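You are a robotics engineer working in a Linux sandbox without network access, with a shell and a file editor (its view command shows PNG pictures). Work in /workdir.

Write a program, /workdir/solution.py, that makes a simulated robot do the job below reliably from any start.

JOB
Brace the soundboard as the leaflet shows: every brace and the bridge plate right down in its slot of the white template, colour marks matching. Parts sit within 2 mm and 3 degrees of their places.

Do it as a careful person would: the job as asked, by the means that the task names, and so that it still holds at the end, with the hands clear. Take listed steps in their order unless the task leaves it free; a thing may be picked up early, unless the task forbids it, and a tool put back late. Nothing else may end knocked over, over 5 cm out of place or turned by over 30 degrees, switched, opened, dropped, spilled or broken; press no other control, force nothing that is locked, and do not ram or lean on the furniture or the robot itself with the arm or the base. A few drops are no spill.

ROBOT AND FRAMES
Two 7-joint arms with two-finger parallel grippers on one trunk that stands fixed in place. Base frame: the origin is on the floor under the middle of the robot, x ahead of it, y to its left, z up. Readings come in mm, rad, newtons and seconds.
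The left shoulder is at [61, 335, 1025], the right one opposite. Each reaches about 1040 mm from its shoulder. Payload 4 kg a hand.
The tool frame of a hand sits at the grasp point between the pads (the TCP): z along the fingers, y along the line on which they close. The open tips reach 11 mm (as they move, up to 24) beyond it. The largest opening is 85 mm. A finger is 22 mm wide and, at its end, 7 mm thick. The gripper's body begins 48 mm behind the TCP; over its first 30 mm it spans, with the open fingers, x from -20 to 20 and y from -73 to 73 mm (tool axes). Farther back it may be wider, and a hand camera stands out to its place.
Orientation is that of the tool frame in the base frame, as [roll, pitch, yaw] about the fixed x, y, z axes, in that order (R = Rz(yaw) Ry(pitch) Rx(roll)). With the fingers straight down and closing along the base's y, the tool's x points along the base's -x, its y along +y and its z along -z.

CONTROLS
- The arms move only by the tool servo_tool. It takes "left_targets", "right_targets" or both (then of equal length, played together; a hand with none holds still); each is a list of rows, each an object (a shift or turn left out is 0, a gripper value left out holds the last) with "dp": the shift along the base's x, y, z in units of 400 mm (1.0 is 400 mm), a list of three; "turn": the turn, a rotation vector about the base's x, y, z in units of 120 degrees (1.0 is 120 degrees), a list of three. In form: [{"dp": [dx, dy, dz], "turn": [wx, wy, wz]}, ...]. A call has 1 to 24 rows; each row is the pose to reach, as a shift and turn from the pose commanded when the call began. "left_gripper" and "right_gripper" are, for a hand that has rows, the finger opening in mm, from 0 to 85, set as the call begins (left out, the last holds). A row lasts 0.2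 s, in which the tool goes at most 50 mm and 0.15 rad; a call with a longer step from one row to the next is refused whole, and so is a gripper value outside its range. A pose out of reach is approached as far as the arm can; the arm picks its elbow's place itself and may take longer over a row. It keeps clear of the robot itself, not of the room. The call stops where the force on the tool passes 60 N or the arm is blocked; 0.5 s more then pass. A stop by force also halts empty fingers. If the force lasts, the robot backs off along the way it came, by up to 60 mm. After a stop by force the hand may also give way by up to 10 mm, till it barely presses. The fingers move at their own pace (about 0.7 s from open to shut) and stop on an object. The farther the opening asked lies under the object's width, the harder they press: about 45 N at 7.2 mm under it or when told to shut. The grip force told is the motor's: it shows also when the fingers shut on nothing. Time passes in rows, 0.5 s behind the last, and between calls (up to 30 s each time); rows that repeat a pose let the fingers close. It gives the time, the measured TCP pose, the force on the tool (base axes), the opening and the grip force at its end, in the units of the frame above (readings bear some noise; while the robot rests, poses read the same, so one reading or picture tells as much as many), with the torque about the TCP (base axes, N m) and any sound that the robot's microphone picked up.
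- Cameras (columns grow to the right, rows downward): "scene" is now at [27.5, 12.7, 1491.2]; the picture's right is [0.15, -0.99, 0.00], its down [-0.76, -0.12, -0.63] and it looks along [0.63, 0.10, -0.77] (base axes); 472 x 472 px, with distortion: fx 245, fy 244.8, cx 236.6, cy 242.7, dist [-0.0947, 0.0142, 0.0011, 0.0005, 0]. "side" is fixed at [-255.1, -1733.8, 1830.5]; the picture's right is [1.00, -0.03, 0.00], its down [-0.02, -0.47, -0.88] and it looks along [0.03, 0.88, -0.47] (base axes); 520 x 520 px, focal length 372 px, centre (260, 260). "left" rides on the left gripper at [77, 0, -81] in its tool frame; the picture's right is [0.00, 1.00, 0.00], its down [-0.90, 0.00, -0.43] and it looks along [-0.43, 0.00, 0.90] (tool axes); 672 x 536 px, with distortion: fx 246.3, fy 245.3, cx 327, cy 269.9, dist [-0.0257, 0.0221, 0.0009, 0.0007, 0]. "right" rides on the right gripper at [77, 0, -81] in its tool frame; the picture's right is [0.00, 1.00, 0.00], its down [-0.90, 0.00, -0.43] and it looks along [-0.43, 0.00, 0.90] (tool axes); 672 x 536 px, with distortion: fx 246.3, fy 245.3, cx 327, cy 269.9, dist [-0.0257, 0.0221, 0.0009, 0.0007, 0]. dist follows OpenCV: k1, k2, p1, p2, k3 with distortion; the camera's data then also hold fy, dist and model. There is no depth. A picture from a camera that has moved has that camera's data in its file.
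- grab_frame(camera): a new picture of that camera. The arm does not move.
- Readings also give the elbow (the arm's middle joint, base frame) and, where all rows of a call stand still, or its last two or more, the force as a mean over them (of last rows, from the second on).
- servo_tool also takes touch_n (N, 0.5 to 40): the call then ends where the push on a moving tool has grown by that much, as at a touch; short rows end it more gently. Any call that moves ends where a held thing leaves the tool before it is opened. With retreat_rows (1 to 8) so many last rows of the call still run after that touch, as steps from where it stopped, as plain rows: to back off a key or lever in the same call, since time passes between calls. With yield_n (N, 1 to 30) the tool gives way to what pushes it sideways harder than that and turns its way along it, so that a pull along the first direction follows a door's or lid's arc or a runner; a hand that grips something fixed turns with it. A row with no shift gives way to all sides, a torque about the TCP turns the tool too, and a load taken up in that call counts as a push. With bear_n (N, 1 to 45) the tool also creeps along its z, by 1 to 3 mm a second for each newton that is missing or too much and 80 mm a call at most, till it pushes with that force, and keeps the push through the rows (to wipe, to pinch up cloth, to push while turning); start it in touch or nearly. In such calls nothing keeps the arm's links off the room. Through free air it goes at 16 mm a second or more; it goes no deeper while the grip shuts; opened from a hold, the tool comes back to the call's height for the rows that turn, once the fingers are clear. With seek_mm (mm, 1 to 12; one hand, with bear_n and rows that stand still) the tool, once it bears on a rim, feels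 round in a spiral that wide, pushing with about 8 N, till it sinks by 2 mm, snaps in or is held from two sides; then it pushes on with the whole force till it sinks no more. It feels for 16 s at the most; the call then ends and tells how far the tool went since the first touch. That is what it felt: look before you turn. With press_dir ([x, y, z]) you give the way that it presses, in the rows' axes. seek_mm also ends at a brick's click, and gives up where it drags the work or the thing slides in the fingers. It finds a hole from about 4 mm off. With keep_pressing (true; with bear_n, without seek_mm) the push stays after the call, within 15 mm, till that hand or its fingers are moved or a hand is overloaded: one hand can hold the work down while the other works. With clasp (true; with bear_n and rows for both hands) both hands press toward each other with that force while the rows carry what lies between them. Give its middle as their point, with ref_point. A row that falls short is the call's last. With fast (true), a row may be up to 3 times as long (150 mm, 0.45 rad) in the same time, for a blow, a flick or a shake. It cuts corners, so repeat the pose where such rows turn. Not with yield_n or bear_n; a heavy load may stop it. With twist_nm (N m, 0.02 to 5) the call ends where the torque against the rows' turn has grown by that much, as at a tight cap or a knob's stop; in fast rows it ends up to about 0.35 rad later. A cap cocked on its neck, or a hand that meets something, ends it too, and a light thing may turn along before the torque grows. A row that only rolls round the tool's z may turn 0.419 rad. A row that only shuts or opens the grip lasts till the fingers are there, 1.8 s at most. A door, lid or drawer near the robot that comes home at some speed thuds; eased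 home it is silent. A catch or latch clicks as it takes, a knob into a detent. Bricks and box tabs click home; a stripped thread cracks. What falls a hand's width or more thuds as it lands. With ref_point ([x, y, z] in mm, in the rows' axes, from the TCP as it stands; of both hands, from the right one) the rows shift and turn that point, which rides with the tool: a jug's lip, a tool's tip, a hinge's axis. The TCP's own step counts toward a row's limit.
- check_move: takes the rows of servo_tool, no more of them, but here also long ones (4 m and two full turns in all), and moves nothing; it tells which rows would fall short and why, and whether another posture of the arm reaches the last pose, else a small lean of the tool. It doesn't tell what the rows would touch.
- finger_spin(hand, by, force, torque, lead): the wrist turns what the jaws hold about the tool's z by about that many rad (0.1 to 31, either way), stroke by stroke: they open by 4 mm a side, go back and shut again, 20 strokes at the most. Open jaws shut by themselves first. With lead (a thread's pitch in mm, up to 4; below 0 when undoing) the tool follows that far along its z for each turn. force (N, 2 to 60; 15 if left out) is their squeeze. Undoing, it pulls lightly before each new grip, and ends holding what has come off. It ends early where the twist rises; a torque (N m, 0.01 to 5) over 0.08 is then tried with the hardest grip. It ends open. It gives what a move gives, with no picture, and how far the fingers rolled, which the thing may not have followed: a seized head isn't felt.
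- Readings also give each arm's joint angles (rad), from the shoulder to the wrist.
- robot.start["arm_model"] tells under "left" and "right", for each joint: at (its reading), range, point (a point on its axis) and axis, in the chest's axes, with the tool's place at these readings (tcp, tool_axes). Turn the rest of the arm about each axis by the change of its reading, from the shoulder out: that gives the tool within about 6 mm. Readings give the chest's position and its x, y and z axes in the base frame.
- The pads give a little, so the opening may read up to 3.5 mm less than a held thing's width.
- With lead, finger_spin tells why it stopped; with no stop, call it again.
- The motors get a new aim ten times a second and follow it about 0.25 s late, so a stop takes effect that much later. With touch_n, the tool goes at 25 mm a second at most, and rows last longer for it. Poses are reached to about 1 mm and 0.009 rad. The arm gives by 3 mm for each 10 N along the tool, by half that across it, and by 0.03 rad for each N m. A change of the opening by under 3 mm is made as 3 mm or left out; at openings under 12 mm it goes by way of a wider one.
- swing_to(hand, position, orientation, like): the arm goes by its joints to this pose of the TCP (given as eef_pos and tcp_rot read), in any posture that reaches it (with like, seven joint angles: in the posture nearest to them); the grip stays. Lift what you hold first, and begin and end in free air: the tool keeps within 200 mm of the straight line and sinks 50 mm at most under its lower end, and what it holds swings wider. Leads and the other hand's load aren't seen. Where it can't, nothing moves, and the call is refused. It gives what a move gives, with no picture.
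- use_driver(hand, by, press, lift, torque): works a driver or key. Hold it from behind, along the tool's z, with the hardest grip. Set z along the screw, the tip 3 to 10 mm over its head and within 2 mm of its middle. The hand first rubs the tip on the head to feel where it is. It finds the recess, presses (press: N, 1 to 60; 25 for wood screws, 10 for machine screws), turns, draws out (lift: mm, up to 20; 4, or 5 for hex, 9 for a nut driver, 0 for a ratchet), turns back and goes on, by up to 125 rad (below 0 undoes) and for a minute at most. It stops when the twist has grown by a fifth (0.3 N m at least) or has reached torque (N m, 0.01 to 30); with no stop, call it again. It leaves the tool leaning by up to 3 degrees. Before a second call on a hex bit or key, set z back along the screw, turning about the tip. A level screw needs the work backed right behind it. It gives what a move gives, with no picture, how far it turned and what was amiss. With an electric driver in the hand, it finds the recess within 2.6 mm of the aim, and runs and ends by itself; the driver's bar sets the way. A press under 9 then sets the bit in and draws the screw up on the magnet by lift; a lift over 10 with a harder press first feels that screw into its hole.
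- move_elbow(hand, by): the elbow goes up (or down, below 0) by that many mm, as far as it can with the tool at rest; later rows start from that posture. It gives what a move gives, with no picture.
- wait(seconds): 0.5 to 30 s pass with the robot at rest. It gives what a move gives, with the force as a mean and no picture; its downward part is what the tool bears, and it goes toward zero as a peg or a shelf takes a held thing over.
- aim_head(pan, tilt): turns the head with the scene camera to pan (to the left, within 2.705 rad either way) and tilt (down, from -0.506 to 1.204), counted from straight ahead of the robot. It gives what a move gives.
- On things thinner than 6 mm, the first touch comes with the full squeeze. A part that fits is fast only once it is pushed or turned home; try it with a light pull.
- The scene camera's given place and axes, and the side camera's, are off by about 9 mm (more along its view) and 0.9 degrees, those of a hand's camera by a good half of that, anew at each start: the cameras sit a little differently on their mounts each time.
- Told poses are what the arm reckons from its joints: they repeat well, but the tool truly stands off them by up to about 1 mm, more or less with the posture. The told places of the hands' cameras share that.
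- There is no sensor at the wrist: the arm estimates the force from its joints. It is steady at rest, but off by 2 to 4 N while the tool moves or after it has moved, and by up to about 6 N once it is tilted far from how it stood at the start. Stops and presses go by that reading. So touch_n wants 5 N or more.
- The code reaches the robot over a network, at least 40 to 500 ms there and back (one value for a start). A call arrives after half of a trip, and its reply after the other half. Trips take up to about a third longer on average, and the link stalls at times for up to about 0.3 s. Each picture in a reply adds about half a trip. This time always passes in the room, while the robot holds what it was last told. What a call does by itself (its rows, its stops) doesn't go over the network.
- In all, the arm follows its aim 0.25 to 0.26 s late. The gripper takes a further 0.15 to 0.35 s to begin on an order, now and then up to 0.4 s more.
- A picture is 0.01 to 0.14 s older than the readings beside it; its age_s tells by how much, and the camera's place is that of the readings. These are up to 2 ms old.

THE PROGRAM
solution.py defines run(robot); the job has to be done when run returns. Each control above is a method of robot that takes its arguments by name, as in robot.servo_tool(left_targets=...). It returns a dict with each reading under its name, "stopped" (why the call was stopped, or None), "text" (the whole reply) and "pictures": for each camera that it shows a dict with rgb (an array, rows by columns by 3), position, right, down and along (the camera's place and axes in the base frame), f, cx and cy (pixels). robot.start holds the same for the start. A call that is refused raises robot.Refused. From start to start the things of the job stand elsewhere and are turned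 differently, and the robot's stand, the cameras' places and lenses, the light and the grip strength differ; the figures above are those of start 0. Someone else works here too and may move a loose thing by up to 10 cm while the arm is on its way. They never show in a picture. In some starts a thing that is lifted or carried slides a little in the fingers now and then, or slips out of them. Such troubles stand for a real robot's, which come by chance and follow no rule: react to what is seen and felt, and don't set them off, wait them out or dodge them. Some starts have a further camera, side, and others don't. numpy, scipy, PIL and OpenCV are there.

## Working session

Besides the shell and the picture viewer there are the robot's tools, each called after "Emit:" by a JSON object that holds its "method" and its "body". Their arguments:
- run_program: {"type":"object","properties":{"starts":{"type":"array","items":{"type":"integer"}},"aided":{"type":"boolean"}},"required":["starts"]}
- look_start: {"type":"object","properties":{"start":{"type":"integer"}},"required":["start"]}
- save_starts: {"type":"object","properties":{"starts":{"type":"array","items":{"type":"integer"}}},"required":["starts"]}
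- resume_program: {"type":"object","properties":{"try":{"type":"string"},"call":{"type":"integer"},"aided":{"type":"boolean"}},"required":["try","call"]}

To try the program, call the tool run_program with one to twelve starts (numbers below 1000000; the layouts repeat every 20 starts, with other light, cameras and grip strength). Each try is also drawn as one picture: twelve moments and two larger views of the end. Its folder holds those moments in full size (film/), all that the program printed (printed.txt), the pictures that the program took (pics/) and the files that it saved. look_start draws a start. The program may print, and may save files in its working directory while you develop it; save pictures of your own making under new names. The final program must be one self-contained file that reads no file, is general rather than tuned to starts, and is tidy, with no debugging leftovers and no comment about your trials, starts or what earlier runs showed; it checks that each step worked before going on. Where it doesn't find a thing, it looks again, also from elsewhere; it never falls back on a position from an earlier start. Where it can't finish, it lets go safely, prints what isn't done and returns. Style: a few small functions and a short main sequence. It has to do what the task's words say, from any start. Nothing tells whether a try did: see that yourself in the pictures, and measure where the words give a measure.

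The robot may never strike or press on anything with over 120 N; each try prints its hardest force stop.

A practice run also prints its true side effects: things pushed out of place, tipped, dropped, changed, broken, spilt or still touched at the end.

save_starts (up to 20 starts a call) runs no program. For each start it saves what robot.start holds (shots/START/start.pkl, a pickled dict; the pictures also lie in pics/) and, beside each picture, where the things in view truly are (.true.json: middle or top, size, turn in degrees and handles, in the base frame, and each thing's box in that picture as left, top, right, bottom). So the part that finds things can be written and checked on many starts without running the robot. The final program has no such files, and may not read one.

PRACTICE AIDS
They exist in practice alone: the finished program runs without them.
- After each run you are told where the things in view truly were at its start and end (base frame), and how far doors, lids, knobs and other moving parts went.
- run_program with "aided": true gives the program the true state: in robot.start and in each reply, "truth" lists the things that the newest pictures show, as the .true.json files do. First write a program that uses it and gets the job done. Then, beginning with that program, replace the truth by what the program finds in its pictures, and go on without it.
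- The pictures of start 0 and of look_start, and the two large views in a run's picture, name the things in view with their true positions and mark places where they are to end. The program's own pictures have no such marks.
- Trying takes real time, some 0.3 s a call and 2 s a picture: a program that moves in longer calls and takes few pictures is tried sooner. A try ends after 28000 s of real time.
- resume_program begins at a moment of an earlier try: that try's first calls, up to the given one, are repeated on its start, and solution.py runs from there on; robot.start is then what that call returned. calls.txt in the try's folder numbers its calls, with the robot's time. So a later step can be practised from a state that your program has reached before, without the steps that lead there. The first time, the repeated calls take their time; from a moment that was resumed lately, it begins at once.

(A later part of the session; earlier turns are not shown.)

```bash
cd /workdir; mkdir -p v; cat > v/truths.py <<'E'
import json,glob,pickle
for s in range(20):
    T={}
    for f in glob.glob(f'shots/{s}/pics/*.true.json'):
        for t in json.load(open(f))['things']:
            T[(t['name'],tuple(t['centre']))]=t
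    st=pickle.load(open(f'shots/{s}/start.pkl','rb'))
    print('==',s,st['left_eef_pos'],st['right_eef_pos'],st['chest position'],st['head pan, tilt'], list(st['pictures']), [round(st['pictures'][c]['f']) for c in st['pictures']], st['pictures']['left']['rgb'].shape)
    for k in sorted(T): t=T[k]; print('   ',t['name'],t['centre'],t['size'],t['yaw'],t['tilt'],t['foot_top_z'])
E
python3 v/truths.py
```

```text
== 0 [499.5, 412.4, 1087.6] [376.1, 9.7, 1070.6] [0.0, 0.0, 1024.7] [0.152, 0.885] ['scene', 'right', 'left', 'side'] [245, 246, 246, 372] (536, 672, 3)
    blue-marked cross brace [607.0, -166.0, 747.0] [290.0, 8.0, 15.0] 7.0 0 [740.0, 755.0]
    long tone bar [533.0, 412.0, 747.0] [168.0, 7.0, 13.0] 11.0 0 [740.0, 753.0]
    red-marked cross brace [627.0, 372.0, 747.0] [290.0, 8.0, 15.0] 0.0 0 [740.0, 755.0]
    rosewood bridge plate [735.0, -265.0, 759.0] [28.0, 116.0, 3.0] -5.0 0 [757.0, 760.0]
    short brace [459.0, -300.0, 745.0] [48.0, 6.0, 11.0] -19.0 0 [740.0, 751.0]
    short brace [565.0, -323.0, 745.0] [48.0, 6.0, 11.0] -21.0 0 [740.0, 751.0]
    short brace [661.0, -282.0, 745.0] [48.0, 6.0, 11.0] 177.0 0 [740.0, 751.0]
    short brace [668.0, 553.0, 745.0] [48.0, 6.0, 11.0] 118.0 0 [740.0, 751.0]
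    short brace [711.0, 473.0, 745.0] [48.0, 6.0, 11.0] 16.0 0 [740.0, 751.0]
    short brace [816.0, 364.0, 745.0] [48.0, 6.0, 11.0] 34.0 0 [740.0, 751.0]
    short tone bar [543.0, 461.0, 747.0] [132.0, 7.0, 13.0] 10.0 0 [740.0, 753.0]
    spruce soundboard [602.0, 91.0, 754.0] [412.0, 315.0, 27.0] -90.0 0 [740.0, 767.0]
    thick upper brace [586.0, -222.0, 748.0] [180.0, 12.0, 16.0] -4.0 0 [740.0, 756.0]
== 1 [509.9, 462.2, 992.7] [374.0, -39.6, 1055.8] [0.2, -0.1, 1024.9] [0.175, 1.105] ['scene', 'right', 'left', 'side'] [272, 246, 246, 650] (536, 672, 3)
    blue-marked cross brace [444.0, -172.0, 747.0] [290.0, 8.0, 15.0] -7.0 0 [740.0, 755.0]
    brass locating pin [550.0, 752.0, 766.0] [5.0, 5.0, 30.0] -90.0 0 [751.0, 781.0]
    long tone bar [405.0, 384.0, 747.0] [168.0, 7.0, 13.0] 10.0 0 [740.0, 753.0]
    red-marked cross brace [487.0, 330.0, 747.0] [290.0, 8.0, 15.0] 4.0 0 [740.0, 755.0]
    rosewood bridge plate [626.0, -267.0, 759.0] [28.0, 116.0, 3.0] -2.0 0 [757.0, 760.0]
    short brace [379.0, -324.0, 745.0] [48.0, 6.0, 11.0] -20.0 0 [740.0, 751.0]
    short brace [389.0, -252.0, 745.0] [48.0, 6.0, 11.0] -18.0 0 [740.0, 751.0]
    short brace [475.0, 445.0, 745.0] [48.0, 6.0, 11.0] 48.0 0 [740.0, 751.0]
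    short brace [505.0, -303.0, 745.0] [48.0, 6.0, 11.0] 21.0 0 [740.0, 751.0]
    short brace [541.0, 439.0, 745.0] [48.0, 6.0, 11.0] 20.0 0 [740.0, 751.0]
    short brace [588.0, 389.0, 745.0] [48.0, 6.0, 11.0] -128.0 0 [740.0, 751.0]
    short tone bar [356.0, 471.0, 747.0] [132.0, 7.0, 13.0] -34.0 0 [740.0, 753.0]
    spruce soundboard [452.0, 91.0, 754.0] [412.0, 315.0, 27.0] -90.0 0 [740.0, 767.0]
    thick upper brace [397.0, -218.0, 748.0] [180.0, 12.0, 16.0] 1.0 0 [740.0, 756.0]
    wing nut [457.0, 722.0, 759.0] [39.0, 17.0, 21.0] -48.0 0 [749.0, 770.0]
    wing nut [502.0, 722.0, 759.0] [39.0, 17.0, 21.0] -48.0 0 [749.0, 770.0]
== 2 [489.0, 237.1, 1054.6] [435.2, -148.9, 1050.1] [0.3, 0.1, 1024.7] [-0.136, 1.107] ['scene', 'right', 'left', 'side'] [219, 246, 246, 379] (536, 672, 3)
    blue-marked cross brace [562.0, -313.0, 747.0] [290.0, 8.0, 15.0] -8.0 0 [740.0, 755.0]
    long tone bar [526.0, 176.0, 747.0] [168.0, 7.0, 13.0] 4.0 0 [740.0, 753.0]
    red-marked cross brace [513.0, 217.0, 747.0] [290.0, 8.0, 15.0] -1.0 0 [740.0, 755.0]
    rosewood bridge plate [637.0, -429.0, 759.0] [28.0, 116.0, 3.0] 17.0 0 [757.0, 760.0]
    short brace [333.0, -431.0, 745.0] [48.0, 6.0, 11.0] -9.0 0 [740.0, 751.0]
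    short brace [508.0, -474.0, 745.0] [48.0, 6.0, 11.0] -17.0 0 [740.0, 751.0]
    short brace [520.0, 291.0, 745.0] [48.0, 6.0, 11.0] 18.0 0 [740.0, 751.0]
    short brace [524.0, -415.0, 745.0] [48.0, 6.0, 11.0] -15.0 0 [740.0, 751.0]
    short brace [579.0, 347.0, 745.0] [48.0, 6.0, 11.0] 17.0 0 [740.0, 751.0]
    short brace [698.0, 243.0, 745.0] [48.0, 6.0, 11.0] -19.0 0 [740.0, 751.0]
    short tone bar [500.0, 253.0, 747.0] [132.0, 7.0, 13.0] -4.0 0 [740.0, 753.0]
    spruce soundboard [502.0, -59.0, 754.0] [412.0, 315.0, 27.0] -90.0 0 [740.0, 767.0]
    thick upper brace [438.0, -371.0, 748.0] [180.0, 12.0, 16.0] -9.0 0 [740.0, 756.0]
    wing nut [507.0, 572.0, 759.0] [39.0, 17.0, 21.0] -48.0 0 [749.0, 770.0]
== 3 [445.0, 607.0, 1089.4] [376.3, -7.2, 1051.3] [-0.1, -0.0, 1024.8] [0.216, 1.007] ['scene', 'right', 'left', 'side'] [255, 246, 246, 300] (536, 672, 3)
    blue-marked cross brace [429.0, -166.0, 747.0] [290.0, 8.0, 15.0] -4.0 0 [740.0, 755.0]
    brass locating pin [550.0, 752.0, 766.0] [5.0, 5.0, 30.0] -90.0 0 [751.0, 781.0]
    long tone bar [661.0, 476.0, 747.0] [168.0, 7.0, 13.0] -161.0 0 [740.0, 753.0]
    red-marked cross brace [411.0, 359.0, 747.0] [290.0, 8.0, 15.0] 3.0 0 [740.0, 755.0]
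    rosewood bridge plate [691.0, -257.0, 759.0] [28.0, 116.0, 3.0] 36.0 0 [757.0, 760.0]
    short brace [323.0, -301.0, 745.0] [48.0, 6.0, 11.0] 141.0 0 [740.0, 751.0]
    short brace [413.0, 472.0, 745.0] [48.0, 6.0, 11.0] -28.0 0 [740.0, 751.0]
    short brace [422.0, -319.0, 745.0] [48.0, 6.0, 11.0] 2.0 0 [740.0, 751.0]
    short brace [523.0, -303.0, 745.0] [48.0, 6.0, 11.0] 6.0 0 [740.0, 751.0]
    short brace [594.0, 408.0, 745.0] [48.0, 6.0, 11.0] -26.0 0 [740.0, 751.0]
    short brace [631.0, 330.0, 745.0] [48.0, 6.0, 11.0] -1.0 0 [740.0, 751.0]
    short tone bar [335.0, 460.0, 747.0] [132.0, 7.0, 13.0] 111.0 0 [740.0, 753.0]
    spruce soundboard [452.0, 91.0, 754.0] [412.0, 315.0, 27.0] -90.0 0 [740.0, 767.0]
    thick upper brace [424.0, -222.0, 748.0] [180.0, 12.0, 16.0] -8.0 0 [740.0, 756.0]
    wing nut [457.0, 722.0, 759.0] [39.0, 17.0, 21.0] -48.0 0 [749.0, 770.0]
    wing nut [502.0, 722.0, 759.0] [39.0, 17.0, 21.0] -48.0 0 [749.0, 770.0]
== 4 [524.9, 342.8, 1000.5] [374.9, -28.9, 1089.6] [-0.1, -0.0, 1024.6] [0.129, 0.906] ['scene', 'right', 'left', 'side'] [246, 246, 246, 342] (536, 672, 3)
    blue-marked cross brace [600.0, -191.0, 747.0] [290.0, 8.0, 15.0] 0.0 0 [740.0, 755.0]
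    long tone bar [508.0, 392.0, 747.0] [168.0, 7.0, 13.0] -146.0 0 [740.0, 753.0]
    red-marked cross brace [569.0, 303.0, 747.0] [290.0, 8.0, 15.0] -5.0 0 [740.0, 755.0]
    rosewood bridge plate [719.0, -306.0, 759.0] [28.0, 116.0, 3.0] 5.0 0 [757.0, 760.0]
    short brace [464.0, -321.0, 745.0] [48.0, 6.0, 11.0] -120.0 0 [740.0, 751.0]
    short brace [588.0, -367.0, 745.0] [48.0, 6.0, 11.0] -10.0 0 [740.0, 751.0]
    short brace [620.0, -319.0, 745.0] [48.0, 6.0, 11.0] 37.0 0 [740.0, 751.0]
    short brace [687.0, 383.0, 745.0] [48.0, 6.0, 11.0] -101.0 0 [740.0, 751.0]
    short brace [795.0, 310.0, 745.0] [48.0, 6.0, 11.0] 12.0 0 [740.0, 751.0]
    short brace [810.0, 397.0, 745.0] [48.0, 6.0, 11.0] 56.0 0 [740.0, 751.0]
    short tone bar [496.0, 480.0, 747.0] [132.0, 7.0, 13.0] -166.0 0 [740.0, 753.0]
    spruce soundboard [602.0, 41.0, 754.0] [412.0, 315.0, 27.0] -90.0 0 [740.0, 767.0]
    thick upper brace [556.0, -255.0, 748.0] [180.0, 12.0, 16.0] -12.0 0 [740.0, 756.0]
    wing nut [607.0, 672.0, 759.0] [39.0, 17.0, 21.0] -48.0 0 [749.0, 770.0]
    wing nut [652.0, 672.0, 759.0] [39.0, 17.0, 21.0] -48.0 0 [749.0, 770.0]
== 5 [444.1, 511.0, 1063.5] [373.6, 43.2, 996.4] [-0.0, -0.1, 1024.7] [0.194, 1.121] ['scene', 'right', 'left', 'side'] [238, 246, 246, 356] (536, 672, 3)
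    blue-marked cross brace [417.0, -153.0, 747.0] [290.0, 8.0, 15.0] 2.0 0 [740.0, 755.0]
    brass locating pin [550.0, 752.0, 766.0] [5.0, 5.0, 30.0] -90.0 0 [751.0, 781.0]
    long tone bar [436.0, 545.0, 747.0] [168.0, 7.0, 13.0] 161.0 0 [740.0, 753.0]
    red-marked cross brace [451.0, 368.0, 747.0] [290.0, 8.0, 15.0] -2.0 0 [740.0, 755.0]
    rosewood bridge plate [598.0, -293.0, 759.0] [28.0, 116.0, 3.0] 5.0 0 [757.0, 760.0]
    short brace [329.0, -254.0, 745.0] [48.0, 6.0, 11.0] -177.0 0 [740.0, 751.0]
    short brace [356.0, -313.0, 745.0] [48.0, 6.0, 11.0] -30.0 0 [740.0, 751.0]
    short brace [481.0, 442.0, 745.0] [48.0, 6.0, 11.0] -66.0 0 [740.0, 751.0]
    short brace [510.0, -241.0, 745.0] [48.0, 6.0, 11.0] 5.0 0 [740.0, 751.0]
    short brace [568.0, 495.0, 745.0] [48.0, 6.0, 11.0] -3.0 0 [740.0, 751.0]
    short brace [584.0, 435.0, 745.0] [48.0, 6.0, 11.0] -21.0 0 [740.0, 751.0]
    short tone bar [321.0, 484.0, 747.0] [132.0, 7.0, 13.0] 81.0 0 [740.0, 753.0]
    spruce soundboard [452.0, 91.0, 754.0] [412.0, 315.0, 27.0] -90.0 0 [740.0, 767.0]
    thick upper brace [357.0, -206.0, 748.0] [180.0, 12.0, 16.0] 12.0 0 [740.0, 756.0]
    wing nut [457.0, 722.0, 759.0] [39.0, 17.0, 21.0] -48.0 0 [749.0, 770.0]
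    wing nut [502.0, 722.0, 759.0] [39.0, 17.0, 21.0] -48.0 0 [749.0, 770.0]
== 6 [485.5, 397.3, 1088.1] [375.2, -24.3, 1033.7] [-0.1, 0.1, 1024.8] [0.065, 0.956] ['scene', 'right', 'left', 'side'] [274, 246, 246, 521] (536, 672, 3)
    blue-marked cross brace [592.0, -199.0, 747.0] [290.0, 8.0, 15.0] 4.0 0 [740.0, 755.0]
    long tone bar [527.0, 402.0, 747.0] [168.0, 7.0, 13.0] -177.0 0 [740.0, 753.0]
    red-marked cross brace [583.0, 299.0, 747.0] [290.0, 8.0, 15.0] 6.0 0 [740.0, 755.0]
    rosewood bridge plate [714.0, -309.0, 759.0] [28.0, 116.0, 3.0] 30.0 0 [757.0, 760.0]
    short brace [470.0, -391.0, 745.0] [48.0, 6.0, 11.0] -10.0 0 [740.0, 751.0]
    short brace [511.0, -349.0, 745.0] [48.0, 6.0, 11.0] -37.0 0 [740.0, 751.0]
    short brace [605.0, -367.0, 745.0] [48.0, 6.0, 11.0] 19.0 0 [740.0, 751.0]
    short brace [671.0, 348.0, 745.0] [48.0, 6.0, 11.0] -1.0 0 [740.0, 751.0]
    short brace [731.0, 429.0, 745.0] [48.0, 6.0, 11.0] -138.0 0 [740.0, 751.0]
    short brace [820.0, 376.0, 745.0] [48.0, 6.0, 11.0] 41.0 0 [740.0, 751.0]
    short tone bar [591.0, 491.0, 747.0] [132.0, 7.0, 13.0] -123.0 0 [740.0, 753.0]
    spruce soundboard [602.0, 41.0, 754.0] [412.0, 315.0, 27.0] -90.0 0 [740.0, 767.0]
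    thick upper brace [536.0, -282.0, 748.0] [180.0, 12.0, 16.0] 2.0 0 [740.0, 756.0]
    wing nut [607.0, 672.0, 759.0] [39.0, 17.0, 21.0] -48.0 0 [749.0, 770.0]
== 7 [443.1, 314.6, 1042.4] [536.4, -87.4, 1007.3] [-0.1, 0.1, 1024.9] [0.03, 0.846] ['scene', 'right', 'left', 'side'] [282, 246, 246, 311] (536, 672, 3)
    blue-marked cross brace [612.0, -254.0, 747.0] [290.0, 8.0, 15.0] 3.0 0 [740.0, 755.0]
    leaflet [849.0, 106.0, 873.0] [420.0, 193.0, 265.0] -85.0 0 [740.0, 1005.0]
    long tone bar [511.0, 390.0, 747.0] [168.0, 7.0, 13.0] 168.0 0 [740.0, 753.0]
    red-marked cross brace [569.0, 243.0, 747.0] [290.0, 8.0, 15.0] 4.0 0 [740.0, 755.0]
    rosewood bridge plate [770.0, -369.0, 759.0] [28.0, 116.0, 3.0] -7.0 0 [757.0, 760.0]
    short brace [397.0, -358.0, 745.0] [48.0, 6.0, 11.0] -51.0 0 [740.0, 751.0]
    short brace [507.0, -356.0, 745.0] [48.0, 6.0, 11.0] -12.0 0 [740.0, 751.0]
    short brace [623.0, 289.0, 745.0] [48.0, 6.0, 11.0] 24.0 0 [740.0, 751.0]
    short brace [671.0, -377.0, 745.0] [48.0, 6.0, 11.0] 1.0 0 [740.0, 751.0]
    short brace [674.0, 342.0, 745.0] [48.0, 6.0, 11.0] -78.0 0 [740.0, 751.0]
    short brace [738.0, 349.0, 745.0] [48.0, 6.0, 11.0] 15.0 0 [740.0, 751.0]
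    short tone bar [515.0, 330.0, 747.0] [132.0, 7.0, 13.0] 161.0 0 [740.0, 753.0]
    spruce soundboard [552.0, -9.0, 754.0] [412.0, 315.0, 27.0] -90.0 0 [740.0, 767.0]
    thick upper brace [462.0, -314.0, 748.0] [180.0, 12.0, 16.0] 2.0 0 [740.0, 756.0]
    wing nut [557.0, 622.0, 759.0] [39.0, 17.0, 21.0] -48.0 0 [749.0, 770.0]
    wing nut [602.0, 622.0, 759.0] [39.0, 17.0, 21.0] -48.0 0 [749.0, 770.0]
== 8 [439.7, 319.5, 1075.8] [511.6, -181.7, 1030.5] [-0.1, 0.1, 1024.7] [-0.045, 1.136] ['scene', 'right', 'left', 'side'] [227, 246, 246, 384] (536, 672, 3)
    blue-marked cross brace [543.0, -257.0, 747.0] [290.0, 8.0, 15.0] 2.0 0 [740.0, 755.0]
    bridge plate rest [706.0, -361.0, 748.0] [110.0, 56.0, 17.0] -106.0 0 [740.0, 757.0]
    leaflet [895.0, -54.0, 873.0] [420.0, 193.0, 265.0] -85.0 0 [740.0, 1005.0]
    long tone bar [759.0, 299.0, 747.0] [168.0, 7.0, 13.0] -85.0 0 [740.0, 753.0]
    red-marked cross brace [520.0, 224.0, 747.0] [290.0, 8.0, 15.0] 2.0 0 [740.0, 755.0]
    rosewood bridge plate [706.0, -361.0, 759.0] [28.0, 116.0, 3.0] -16.0 0 [757.0, 760.0]
    short brace [439.0, -411.0, 745.0] [48.0, 6.0, 11.0] 168.0 0 [740.0, 751.0]
    short brace [451.0, -287.0, 745.0] [48.0, 6.0, 11.0] -3.0 0 [740.0, 751.0]
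    short brace [514.0, 325.0, 745.0] [48.0, 6.0, 11.0] -84.0 0 [740.0, 751.0]
    short brace [611.0, -301.0, 745.0] [48.0, 6.0, 11.0] 15.0 0 [740.0, 751.0]
    short brace [668.0, 309.0, 745.0] [48.0, 6.0, 11.0] -10.0 0 [740.0, 751.0]
    short brace [676.0, 371.0, 745.0] [48.0, 6.0, 11.0] -121.0 0 [740.0, 751.0]
    short tone bar [423.0, 367.0, 747.0] [132.0, 7.0, 13.0] -18.0 0 [740.0, 753.0]
    spruce soundboard [552.0, -9.0, 754.0] [412.0, 315.0, 27.0] -90.0 0 [740.0, 767.0]
    thick upper brace [481.0, -326.0, 748.0] [180.0, 12.0, 16.0] -3.0 0 [740.0, 756.0]
== 9 [475.1, 409.2, 1054.4] [373.6, -48.1, 1028.9] [-0.1, -0.0, 1024.7] [-0.012, 0.979] ['scene', 'right', 'left', 'side'] [246, 246, 246, 289] (536, 672, 3)
    blue-marked cross brace [532.0, -212.0, 747.0] [290.0, 8.0, 15.0] -174.0 0 [740.0, 755.0]
    brass locating pin [600.0, 702.0, 766.0] [5.0, 5.0, 30.0] -90.0 0 [751.0, 781.0]
    long tone bar [691.0, 292.0, 747.0] [168.0, 7.0, 13.0] -95.0 0 [740.0, 753.0]
    red-marked cross brace [465.0, 296.0, 747.0] [290.0, 8.0, 15.0] 2.0 0 [740.0, 755.0]
    rosewood bridge plate [643.0, -325.0, 759.0] [28.0, 116.0, 3.0] -1.0 0 [757.0, 760.0]
    short brace [349.0, -344.0, 745.0] [48.0, 6.0, 11.0] -104.0 0 [740.0, 751.0]
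    short brace [503.0, -376.0, 745.0] [48.0, 6.0, 11.0] -21.0 0 [740.0, 751.0]
    short brace [522.0, 396.0, 745.0] [48.0, 6.0, 11.0] 1.0 0 [740.0, 751.0]
    short brace [566.0, -317.0, 745.0] [48.0, 6.0, 11.0] 7.0 0 [740.0, 751.0]
    short brace [608.0, 425.0, 745.0] [48.0, 6.0, 11.0] -151.0 0 [740.0, 751.0]
    short brace [621.0, 340.0, 745.0] [48.0, 6.0, 11.0] 176.0 0 [740.0, 751.0]
    short tone bar [512.0, 343.0, 747.0] [132.0, 7.0, 13.0] -14.0 0 [740.0, 753.0]
    spruce soundboard [502.0, 41.0, 754.0] [412.0, 315.0, 27.0] -90.0 0 [740.0, 767.0]
    thick upper brace [474.0, -269.0, 748.0] [180.0, 12.0, 16.0] -4.0 0 [740.0, 756.0]
    wing nut [507.0, 672.0, 759.0] [39.0, 17.0, 21.0] -48.0 0 [749.0, 770.0]
    wing nut [552.0, 672.0, 759.0] [39.0, 17.0, 21.0] -48.0 0 [749.0, 770.0]
== 10 [470.6, 414.5, 1091.2] [376.3, -11.5, 1019.6] [0.1, -0.1, 1024.8] [0.209, 0.874] ['scene', 'right', 'left', 'side'] [272, 246, 246, 299] (536, 672, 3)
    blue-marked cross brace [595.0, -142.0, 747.0] [290.0, 8.0, 15.0] -1.0 0 [740.0, 755.0]
    long tone bar [539.0, 539.0, 747.0] [168.0, 7.0, 13.0] -59.0 0 [740.0, 753.0]
    red-marked cross brace [707.0, 355.0, 747.0] [290.0, 8.0, 15.0] -2.0 0 [740.0, 755.0]
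    rosewood bridge plate [840.0, -249.0, 759.0] [28.0, 116.0, 3.0] -29.0 0 [757.0, 760.0]
    short brace [443.0, -310.0, 745.0] [48.0, 6.0, 11.0] 159.0 0 [740.0, 751.0]
    short brace [481.0, -180.0, 745.0] [48.0, 6.0, 11.0] -21.0 0 [740.0, 751.0]
    short brace [482.0, -268.0, 745.0] [48.0, 6.0, 11.0] -3.0 0 [740.0, 751.0]
    short brace [638.0, 455.0, 745.0] [48.0, 6.0, 11.0] -2.0 0 [740.0, 751.0]
    short brace [690.0, 472.0, 745.0] [48.0, 6.0, 11.0] 90.0 0 [740.0, 751.0]
    short brace [726.0, 397.0, 745.0] [48.0, 6.0, 11.0] 29.0 0 [740.0, 751.0]
    short tone bar [526.0, 423.0, 747.0] [132.0, 7.0, 13.0] -10.0 0 [740.0, 753.0]
    spruce soundboard [602.0, 91.0, 754.0] [412.0, 315.0, 27.0] -90.0 0 [740.0, 767.0]
    thick upper brace [539.0, -223.0, 748.0] [180.0, 12.0, 16.0] -1.0 0 [740.0, 756.0]
== 11 [438.6, 448.0, 1080.9] [374.7, -32.4, 1090.5] [-0.0, -0.0, 1025.0] [0.195, 0.979] ['scene', 'right', 'left', 'side'] [238, 246, 246, 303] (536, 672, 3)
    blue-marked cross brace [546.0, -166.0, 747.0] [290.0, 8.0, 15.0] -3.0 0 [740.0, 755.0]
    long tone bar [497.0, 417.0, 747.0] [168.0, 7.0, 13.0] 1.0 0 [740.0, 753.0]
    red-marked cross brace [535.0, 371.0, 747.0] [290.0, 8.0, 15.0] -1.0 0 [740.0, 755.0]
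    rosewood bridge plate [794.0, -217.0, 759.0] [28.0, 116.0, 3.0] -36.0 0 [757.0, 760.0]
    short brace [401.0, -288.0, 745.0] [48.0, 6.0, 11.0] 175.0 0 [740.0, 751.0]
    short brace [489.0, -310.0, 745.0] [48.0, 6.0, 11.0] -5.0 0 [740.0, 751.0]
    short brace [602.0, -299.0, 745.0] [48.0, 6.0, 11.0] 30.0 0 [740.0, 751.0]
    short brace [640.0, 342.0, 745.0] [48.0, 6.0, 11.0] -3.0 0 [740.0, 751.0]
    short brace [653.0, 481.0, 745.0] [48.0, 6.0, 11.0] -62.0 0 [740.0, 751.0]
    short brace [661.0, 407.0, 745.0] [48.0, 6.0, 11.0] -4.0 0 [740.0, 751.0]
    short tone bar [461.0, 473.0, 747.0] [132.0, 7.0, 13.0] 157.0 0 [740.0, 753.0]
    spruce soundboard [552.0, 91.0, 754.0] [412.0, 315.0, 27.0] -90.0 0 [740.0, 767.0]
    thick upper brace [572.0, -223.0, 748.0] [180.0, 12.0, 16.0] -8.0 0 [740.0, 756.0]
    wing nut [557.0, 722.0, 759.0] [39.0, 17.0, 21.0] -48.0 0 [749.0, 770.0]
== 12 [484.7, 425.5, 1027.0] [376.6, 1.8, 1068.4] [0.1, -0.0, 1024.8] [0.143, 0.906] ['scene', 'right', 'left', 'side'] [287, 246, 246, 313] (536, 672, 3)
    blue-marked cross brace [575.0, -178.0, 747.0] [290.0, 8.0, 15.0] 3.0 0 [740.0, 755.0]
    long tone bar [606.0, 383.0, 747.0] [168.0, 7.0, 13.0] 3.0 0 [740.0, 753.0]
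    red-marked cross brace [588.0, 332.0, 747.0] [290.0, 8.0, 15.0] 1.0 0 [740.0, 755.0]
    rosewood bridge plate [822.0, -279.0, 759.0] [28.0, 116.0, 3.0] -29.0 0 [757.0, 760.0]
    short brace [431.0, -290.0, 745.0] [48.0, 6.0, 11.0] -22.0 0 [740.0, 751.0]
    short brace [510.0, -311.0, 745.0] [48.0, 6.0, 11.0] -29.0 0 [740.0, 751.0]
    short brace [654.0, -316.0, 745.0] [48.0, 6.0, 11.0] 25.0 0 [740.0, 751.0]
    short brace [656.0, 465.0, 745.0] [48.0, 6.0, 11.0] 84.0 0 [740.0, 751.0]
    short brace [783.0, 404.0, 745.0] [48.0, 6.0, 11.0] 113.0 0 [740.0, 751.0]
    short brace [838.0, 464.0, 745.0] [48.0, 6.0, 11.0] -125.0 0 [740.0, 751.0]
    short tone bar [511.0, 468.0, 747.0] [132.0, 7.0, 13.0] 160.0 0 [740.0, 753.0]
    spruce soundboard [602.0, 91.0, 754.0] [412.0, 315.0, 27.0] -90.0 0 [740.0, 767.0]
    thick upper brace [558.0, -219.0, 748.0] [180.0, 12.0, 16.0] 0.0 0 [740.0, 756.0]
    wing nut [607.0, 722.0, 759.0] [39.0, 17.0, 21.0] -48.0 0 [749.0, 770.0]
    wing nut [652.0, 722.0, 759.0] [39.0, 17.0, 21.0] -48.0 0 [749.0, 770.0]
== 13 [333.0, 509.8, 1000.8] [371.5, 59.7, 1081.9] [-0.0, 0.1, 1024.8] [0.323, 1.108] ['scene', 'right', 'left', 'side'] [246, 246, 246, 714] (536, 672, 3)
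    blue-marked cross brace [395.0, -114.0, 747.0] [290.0, 8.0, 15.0] 2.0 0 [740.0, 755.0]
    long tone bar [323.0, 472.0, 747.0] [168.0, 7.0, 13.0] 2.0 0 [740.0, 753.0]
    red-marked cross brace [375.0, 410.0, 747.0] [290.0, 8.0, 15.0] 1.0 0 [740.0, 755.0]
    rosewood bridge plate [538.0, -248.0, 759.0] [28.0, 116.0, 3.0] -3.0 0 [757.0, 760.0]
    short brace [245.0, -258.0, 745.0] [48.0, 6.0, 11.0] 4.0 0 [740.0, 751.0]
    short brace [310.0, -235.0, 745.0] [48.0, 6.0, 11.0] -26.0 0 [740.0, 751.0]
    short brace [398.0, 572.0, 745.0] [48.0, 6.0, 11.0] 103.0 0 [740.0, 751.0]
    short brace [450.0, -227.0, 745.0] [48.0, 6.0, 11.0] 20.0 0 [740.0, 751.0]
    short brace [490.0, 530.0, 745.0] [48.0, 6.0, 11.0] 32.0 0 [740.0, 751.0]
    short brace [579.0, 428.0, 745.0] [48.0, 6.0, 11.0] -33.0 0 [740.0, 751.0]
    short tone bar [284.0, 543.0, 747.0] [132.0, 7.0, 13.0] 162.0 0 [740.0, 753.0]
    spruce soundboard [402.0, 141.0, 754.0] [412.0, 315.0, 27.0] -90.0 0 [740.0, 767.0]
    thick upper brace [350.0, -160.0, 748.0] [180.0, 12.0, 16.0] -8.0 0 [740.0, 756.0]
    wing nut [407.0, 772.0, 759.0] [39.0, 17.0, 21.0] -48.0 0 [749.0, 770.0]
    wing nut [407.0, 830.0, 759.0] [39.0, 17.0, 21.0] -70.0 0 [749.0, 770.0]
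    wing nut [452.0, 772.0, 759.0] [39.0, 17.0, 21.0] -48.0 0 [749.0, 770.0]
== 14 [514.3, 398.4, 1010.1] [376.8, 10.5, 1061.7] [-0.1, 0.0, 1024.8] [0.157, 0.963] ['scene', 'right', 'left', 'side'] [221, 246, 246, 303] (536, 672, 3)
    blue-marked cross brace [573.0, -146.0, 747.0] [290.0, 8.0, 15.0] 4.0 0 [740.0, 755.0]
    long tone bar [509.0, 413.0, 747.0] [168.0, 7.0, 13.0] -1.0 0 [740.0, 753.0]
    red-marked cross brace [519.0, 347.0, 747.0] [290.0, 8.0, 15.0] -10.0 0 [740.0, 755.0]
    rosewood bridge plate [667.0, -250.0, 759.0] [28.0, 116.0, 3.0] -27.0 0 [757.0, 760.0]
    short brace [476.0, -316.0, 745.0] [48.0, 6.0, 11.0] 78.0 0 [740.0, 751.0]
    short brace [509.0, -270.0, 745.0] [48.0, 6.0, 11.0] 2.0 0 [740.0, 751.0]
    short brace [547.0, 528.0, 745.0] [48.0, 6.0, 11.0] 139.0 0 [740.0, 751.0]
    short brace [565.0, -318.0, 745.0] [48.0, 6.0, 11.0] 24.0 0 [740.0, 751.0]
    short brace [681.0, 480.0, 745.0] [48.0, 6.0, 11.0] -156.0 0 [740.0, 751.0]
    short brace [723.0, 385.0, 745.0] [48.0, 6.0, 11.0] -2.0 0 [740.0, 751.0]
    short tone bar [463.0, 525.0, 747.0] [132.0, 7.0, 13.0] 99.0 0 [740.0, 753.0]
    spruce soundboard [552.0, 91.0, 754.0] [412.0, 315.0, 27.0] -90.0 0 [740.0, 767.0]
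    thick upper brace [485.0, -208.0, 748.0] [180.0, 12.0, 16.0] 9.0 0 [740.0, 756.0]
    wing nut [557.0, 722.0, 759.0] [39.0, 17.0, 21.0] -48.0 0 [749.0, 770.0]
    wing nut [602.0, 722.0, 759.0] [39.0, 17.0, 21.0] -48.0 0 [749.0, 770.0]
== 15 [511.1, 317.5, 991.8] [372.9, -46.8, 1075.8] [0.0, -0.0, 1024.7] [-0.047, 1.141] ['scene', 'right', 'left', 'side'] [257, 246, 246, 376] (536, 672, 3)
    blue-marked cross brace [510.0, -276.0, 747.0] [290.0, 8.0, 15.0] 1.0 0 [740.0, 755.0]
    brass locating pin [600.0, 652.0, 766.0] [5.0, 5.0, 30.0] -90.0 0 [751.0, 781.0]
    long tone bar [325.0, 317.0, 747.0] [168.0, 7.0, 13.0] -88.0 0 [740.0, 753.0]
    red-marked cross brace [560.0, 246.0, 747.0] [290.0, 8.0, 15.0] 9.0 0 [740.0, 755.0]
    rosewood bridge plate [614.0, -365.0, 759.0] [28.0, 116.0, 3.0] -9.0 0 [757.0, 760.0]
    short brace [358.0, -432.0, 745.0] [48.0, 6.0, 11.0] -2.0 0 [740.0, 751.0]
    short brace [381.0, -363.0, 745.0] [48.0, 6.0, 11.0] -14.0 0 [740.0, 751.0]
    short brace [479.0, -394.0, 745.0] [48.0, 6.0, 11.0] 12.0 0 [740.0, 751.0]
    short brace [529.0, 309.0, 745.0] [48.0, 6.0, 11.0] -20.0 0 [740.0, 751.0]
    short brace [596.0, 452.0, 745.0] [48.0, 6.0, 11.0] 31.0 0 [740.0, 751.0]
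    short brace [603.0, 364.0, 745.0] [48.0, 6.0, 11.0] -6.0 0 [740.0, 751.0]
    short tone bar [452.0, 383.0, 747.0] [132.0, 7.0, 13.0] -69.0 0 [740.0, 753.0]
    spruce soundboard [502.0, -9.0, 754.0] [412.0, 315.0, 27.0] -90.0 0 [740.0, 767.0]
    thick upper brace [467.0, -329.0, 748.0] [180.0, 12.0, 16.0] 0.0 0 [740.0, 756.0]
    wing nut [507.0, 622.0, 759.0] [39.0, 17.0, 21.0] -48.0 0 [749.0, 770.0]
    wing nut [552.0, 622.0, 759.0] [39.0, 17.0, 21.0] -48.0 0 [749.0, 770.0]
== 16 [500.4, 490.3, 1007.1] [376.6, -9.0, 1015.3] [-0.1, 0.0, 1024.7] [0.07, 1.072] ['scene', 'right', 'left', 'side'] [270, 246, 246, 282] (536, 672, 3)
    blue-marked cross brace [514.0, -209.0, 747.0] [290.0, 8.0, 15.0] 4.0 0 [740.0, 755.0]
    brass locating pin [600.0, 702.0, 766.0] [5.0, 5.0, 30.0] -90.0 0 [751.0, 781.0]
    long tone bar [445.0, 416.0, 747.0] [168.0, 7.0, 13.0] 163.0 0 [740.0, 753.0]
    red-marked cross brace [481.0, 319.0, 747.0] [290.0, 8.0, 15.0] 0.0 0 [740.0, 755.0]
    rosewood bridge plate [660.0, -333.0, 759.0] [28.0, 116.0, 3.0] 4.0 0 [757.0, 760.0]
    short brace [380.0, -351.0, 745.0] [48.0, 6.0, 11.0] 11.0 0 [740.0, 751.0]
    short brace [466.0, -354.0, 745.0] [48.0, 6.0, 11.0] -14.0 0 [740.0, 751.0]
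    short brace [517.0, -312.0, 745.0] [48.0, 6.0, 11.0] 4.0 0 [740.0, 751.0]
    short brace [526.0, 354.0, 745.0] [48.0, 6.0, 11.0] -12.0 0 [740.0, 751.0]
    short brace [635.0, 372.0, 745.0] [48.0, 6.0, 11.0] 13.0 0 [740.0, 751.0]
    short brace [670.0, 410.0, 745.0] [48.0, 6.0, 11.0] -1.0 0 [740.0, 751.0]
    short tone bar [745.0, 315.0, 747.0] [132.0, 7.0, 13.0] 166.0 0 [740.0, 753.0]
    spruce soundboard [502.0, 41.0, 754.0] [412.0, 315.0, 27.0] -90.0 0 [740.0, 767.0]
    thick upper brace [504.0, -282.0, 748.0] [180.0, 12.0, 16.0] 0.0 0 [740.0, 756.0]
    wing nut [507.0, 672.0, 759.0] [39.0, 17.0, 21.0] -48.0 0 [749.0, 770.0]
    wing nut [552.0, 672.0, 759.0] [39.0, 17.0, 21.0] -48.0 0 [749.0, 770.0]
== 17 [544.3, 311.5, 999.2] [455.0, -66.5, 1047.7] [0.0, -0.1, 1024.9] [0.024, 0.852] ['scene', 'right', 'left', 'side'] [244, 246, 246, 338] (536, 672, 3)
    blue-marked cross brace [495.0, -271.0, 747.0] [290.0, 8.0, 15.0] -179.0 0 [740.0, 755.0]
    leaflet [823.0, 111.0, 873.0] [420.0, 193.0, 265.0] -81.0 0 [740.0, 1005.0]
    long tone bar [497.0, 327.0, 747.0] [168.0, 7.0, 13.0] -134.0 0 [740.0, 753.0]
    red-marked cross brace [503.0, 231.0, 747.0] [290.0, 8.0, 15.0] 2.0 0 [740.0, 755.0]
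    rosewood bridge plate [648.0, -390.0, 759.0] [28.0, 116.0, 3.0] 13.0 0 [757.0, 760.0]
    short brace [383.0, -416.0, 745.0] [48.0, 6.0, 11.0] 119.0 0 [740.0, 751.0]
    short brace [384.0, -357.0, 745.0] [48.0, 6.0, 11.0] -21.0 0 [740.0, 751.0]
    short brace [501.0, -349.0, 745.0] [48.0, 6.0, 11.0] 17.0 0 [740.0, 751.0]
    short brace [596.0, 376.0, 745.0] [48.0, 6.0, 11.0] 104.0 0 [740.0, 751.0]
    short brace [628.0, 342.0, 745.0] [48.0, 6.0, 11.0] 93.0 0 [740.0, 751.0]
    short brace [644.0, 284.0, 745.0] [48.0, 6.0, 11.0] -26.0 0 [740.0, 751.0]
    short tone bar [644.0, 446.0, 747.0] [132.0, 7.0, 13.0] 157.0 0 [740.0, 753.0]
    spruce soundboard [502.0, -9.0, 754.0] [412.0, 315.0, 27.0] -90.0 0 [740.0, 767.0]
    thick upper brace [421.0, -303.0, 748.0] [180.0, 12.0, 16.0] -1.0 0 [740.0, 756.0]
    wing nut [507.0, 622.0, 759.0] [39.0, 17.0, 21.0] -48.0 0 [749.0, 770.0]
    wing nut [552.0, 622.0, 759.0] [39.0, 17.0, 21.0] -48.0 0 [749.0, 770.0]
== 18 [461.0, 287.6, 1040.8] [437.6, -140.5, 1079.0] [0.2, 0.1, 1024.7] [0.0, 0.99] ['scene', 'right', 'left', 'side'] [269, 246, 246, 446] (536, 672, 3)
    blue-marked cross brace [558.0, -257.0, 747.0] [290.0, 8.0, 15.0] -6.0 0 [740.0, 755.0]
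    long tone bar [738.0, 348.0, 747.0] [168.0, 7.0, 13.0] 67.0 0 [740.0, 753.0]
    red-marked cross brace [508.0, 235.0, 747.0] [290.0, 8.0, 15.0] 3.0 0 [740.0, 755.0]
    rosewood bridge plate [709.0, -376.0, 759.0] [28.0, 116.0, 3.0] -14.0 0 [757.0, 760.0]
    short brace [408.0, -424.0, 745.0] [48.0, 6.0, 11.0] 97.0 0 [740.0, 751.0]
    short brace [474.0, -411.0, 745.0] [48.0, 6.0, 11.0] -18.0 0 [740.0, 751.0]
    short brace [513.0, 294.0, 745.0] [48.0, 6.0, 11.0] 9.0 0 [740.0, 751.0]
    short brace [571.0, 328.0, 745.0] [48.0, 6.0, 11.0] 21.0 0 [740.0, 751.0]
    short brace [591.0, -427.0, 745.0] [48.0, 6.0, 11.0] -29.0 0 [740.0, 751.0]
    short brace [652.0, 336.0, 745.0] [48.0, 6.0, 11.0] 34.0 0 [740.0, 751.0]
    short tone bar [533.0, 452.0, 747.0] [132.0, 7.0, 13.0] -100.0 0 [740.0, 753.0]
    spruce soundboard [552.0, -9.0, 754.0] [412.0, 315.0, 27.0] -90.0 0 [740.0, 767.0]
    thick upper brace [533.0, -319.0, 748.0] [180.0, 12.0, 16.0] 4.0 0 [740.0, 756.0]
    wing nut [557.0, 622.0, 759.0] [39.0, 17.0, 21.0] -48.0 0 [749.0, 770.0]
== 19 [539.1, 383.4, 1010.8] [535.7, -90.0, 987.2] [0.0, 0.0, 1024.7] [0.016, 1.147] ['scene', 'right', 'left', 'side'] [243, 246, 246, 318] (536, 672, 3)
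    blue-marked cross brace [531.0, -263.0, 747.0] [290.0, 8.0, 15.0] -10.0 0 [740.0, 755.0]
    leaflet [825.0, 7.0, 873.0] [420.0, 193.0, 265.0] -81.0 0 [740.0, 1005.0]
    long tone bar [470.0, 281.0, 747.0] [168.0, 7.0, 13.0] 169.0 0 [740.0, 753.0]
    red-marked cross brace [509.0, 225.0, 747.0] [290.0, 8.0, 15.0] -2.0 0 [740.0, 755.0]
    rosewood bridge plate [705.0, -378.0, 759.0] [28.0, 116.0, 3.0] -32.0 0 [757.0, 760.0]
    short brace [398.0, -365.0, 745.0] [48.0, 6.0, 11.0] -14.0 0 [740.0, 751.0]
    short brace [468.0, -424.0, 745.0] [48.0, 6.0, 11.0] -42.0 0 [740.0, 751.0]
    short brace [594.0, 328.0, 745.0] [48.0, 6.0, 11.0] 96.0 0 [740.0, 751.0]
    short brace [597.0, 401.0, 745.0] [48.0, 6.0, 11.0] -66.0 0 [740.0, 751.0]
    short brace [605.0, -359.0, 745.0] [48.0, 6.0, 11.0] -31.0 0 [740.0, 751.0]
    short brace [728.0, 281.0, 745.0] [48.0, 6.0, 11.0] -19.0 0 [740.0, 751.0]
    short tone bar [438.0, 441.0, 747.0] [132.0, 7.0, 13.0] 43.0 0 [740.0, 753.0]
    spruce soundboard [502.0, -9.0, 754.0] [412.0, 315.0, 27.0] -90.0 0 [740.0, 767.0]
    thick upper brace [421.0, -326.0, 748.0] [180.0, 12.0, 16.0] 5.0 0 [740.0, 756.0]
    wing nut [507.0, 622.0, 759.0] [39.0, 17.0, 21.0] -48.0 0 [749.0, 770.0]
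    wing nut [552.0, 622.0, 759.0] [39.0, 17.0, 21.0] -48.0 0 [749.0, 770.0]
```

```bash
cd /workdir; python3 -c "
import cv2,numpy as np
for nm,rng in (('a',range(0,9)),('b',range(9,18))):
    ims=[cv2.imread(f'shots/{s}/pics/000_scene.png') for s in rng]
    ims=[cv2.resize(i,(472,472)) for i in ims]
    cv2.imwrite(f'v/scenes_{nm}.png',np.vstack([np.hstack(ims[i*3:i*3+3]) for i in range(3)]))
"
```

```text
(no output)
```

View /workdir/v/scenes_a.png

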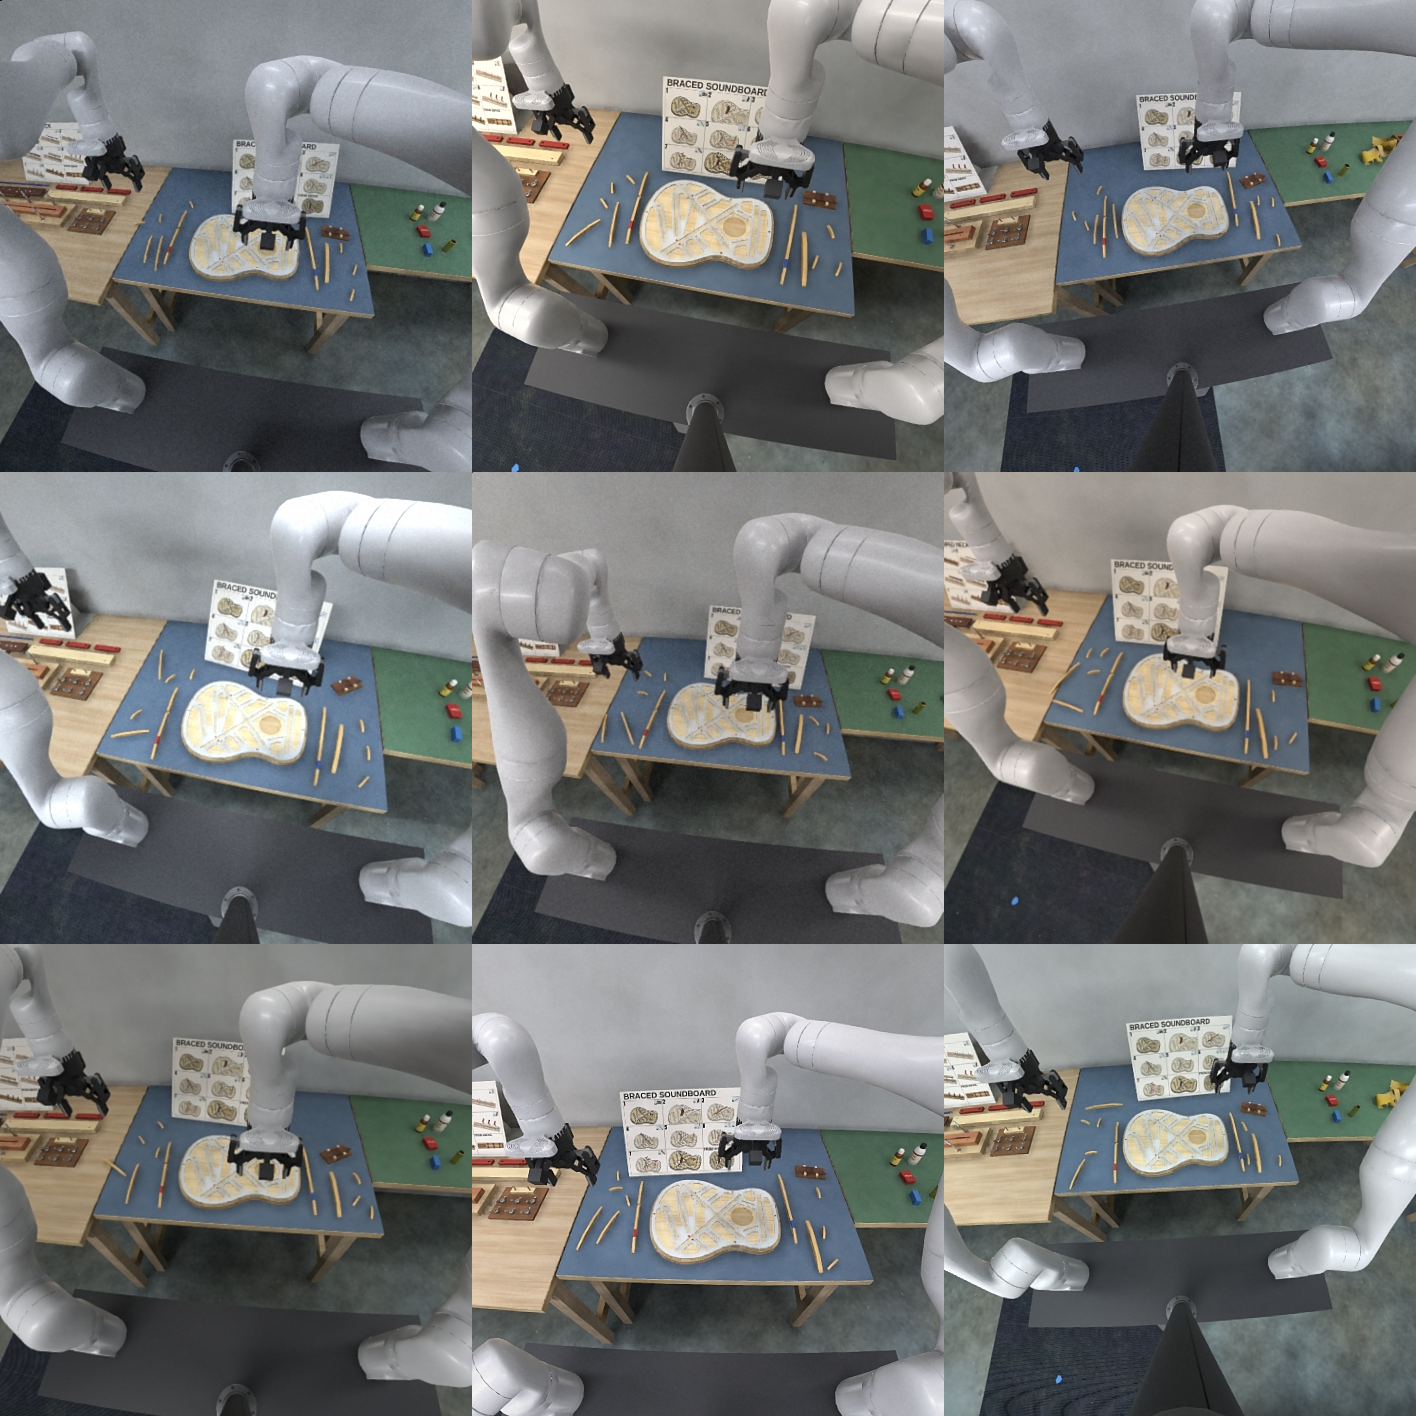

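```bash
cd /workdir; cat > solution.py <<'E'
import numpy as np, pickle
from scipy.spatial.transform import Rotation as Rot
DOWN=np.diag([-1.,1,-1])
class Arm:
    def __init__(s,robot,h):
        s.r=robot; s.h=h; s.upd(robot.start)
    def upd(s,d):
        s.d=d; s.p=np.array(d[s.h+'_eef_pos']); s.R=Rot.from_euler('xyz',d[s.h+'_tcp_rot']).as_matrix()
    def go(s,p,R=None,grip=None,**kw):
        R=s.R if R is None else R
        dp=np.array(p)-s.p; w=Rot.from_matrix(R@s.R.T).as_rotvec()
        n=int(max(1,np.ceil(np.linalg.norm(dp)/45),np.ceil(np.linalg.norm(w)/0.14)))
        rows=[{'dp':list(dp*(i+1)/n/400),'turn':list(np.degrees(w)*(i+1)/n/120)} for i in range(n)]
        a={s.h+'_targets':rows}
        if grip is not None: a[s.h+'_gripper']=grip
        d=s.r.servo_tool(**a,**kw); s.upd(d)
        print(s.h,np.round(p,1),d['text'], list(d.get('pictures',{})))
        return d
def run(robot):
    L,R=Arm(robot,'left'),Arm(robot,'right')
    shots=[]
    def snap(a):
        d=robot.grab_frame(camera=a.h); print(d['text'], d.keys()); shots.append((a.h,a.p,a.R,d['pictures'][a.h]))
    L.go([400,450,1050])
    pitch=lambda a:Rot.from_euler('y',-a,degrees=True).as_matrix()@DOWN
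    R.go([600,106,1020],pitch(35)); snap(R)
    for y in (230,106,-20):
        for x,z in ((730,960),(690,880)):
            R.go([x,y,z],pitch(45)); snap(R)
    R.go([560,0,950],pitch(0)); snap(R)
    R.go([600,0,950],pitch(-25)); snap(R)
    for y in (110,0,-110):
        for x in (520,650):
            R.go([x,y,850],pitch(-20)); snap(R)
    R.go([600,-300,900],pitch(0)); snap(R)
    R.go([760,-370,820],pitch(0)); snap(R)
    R.go([620,-254,790],pitch(0)); snap(R)
    R.go([620,-254,790],Rot.from_euler('z',90,degrees=True).as_matrix()@DOWN); snap(R)
    R.go([470,-314,790],Rot.from_euler('z',90,degrees=True).as_matrix()@DOWN); snap(R)
    L.go([570,243,900]); L.go([570,243,790],Rot.from_euler('z',-90,degrees=True).as_matrix()@DOWN); snap(L)
    pickle.dump(shots,open('shots.pkl','wb'))
E
```

```text
(no output)
```

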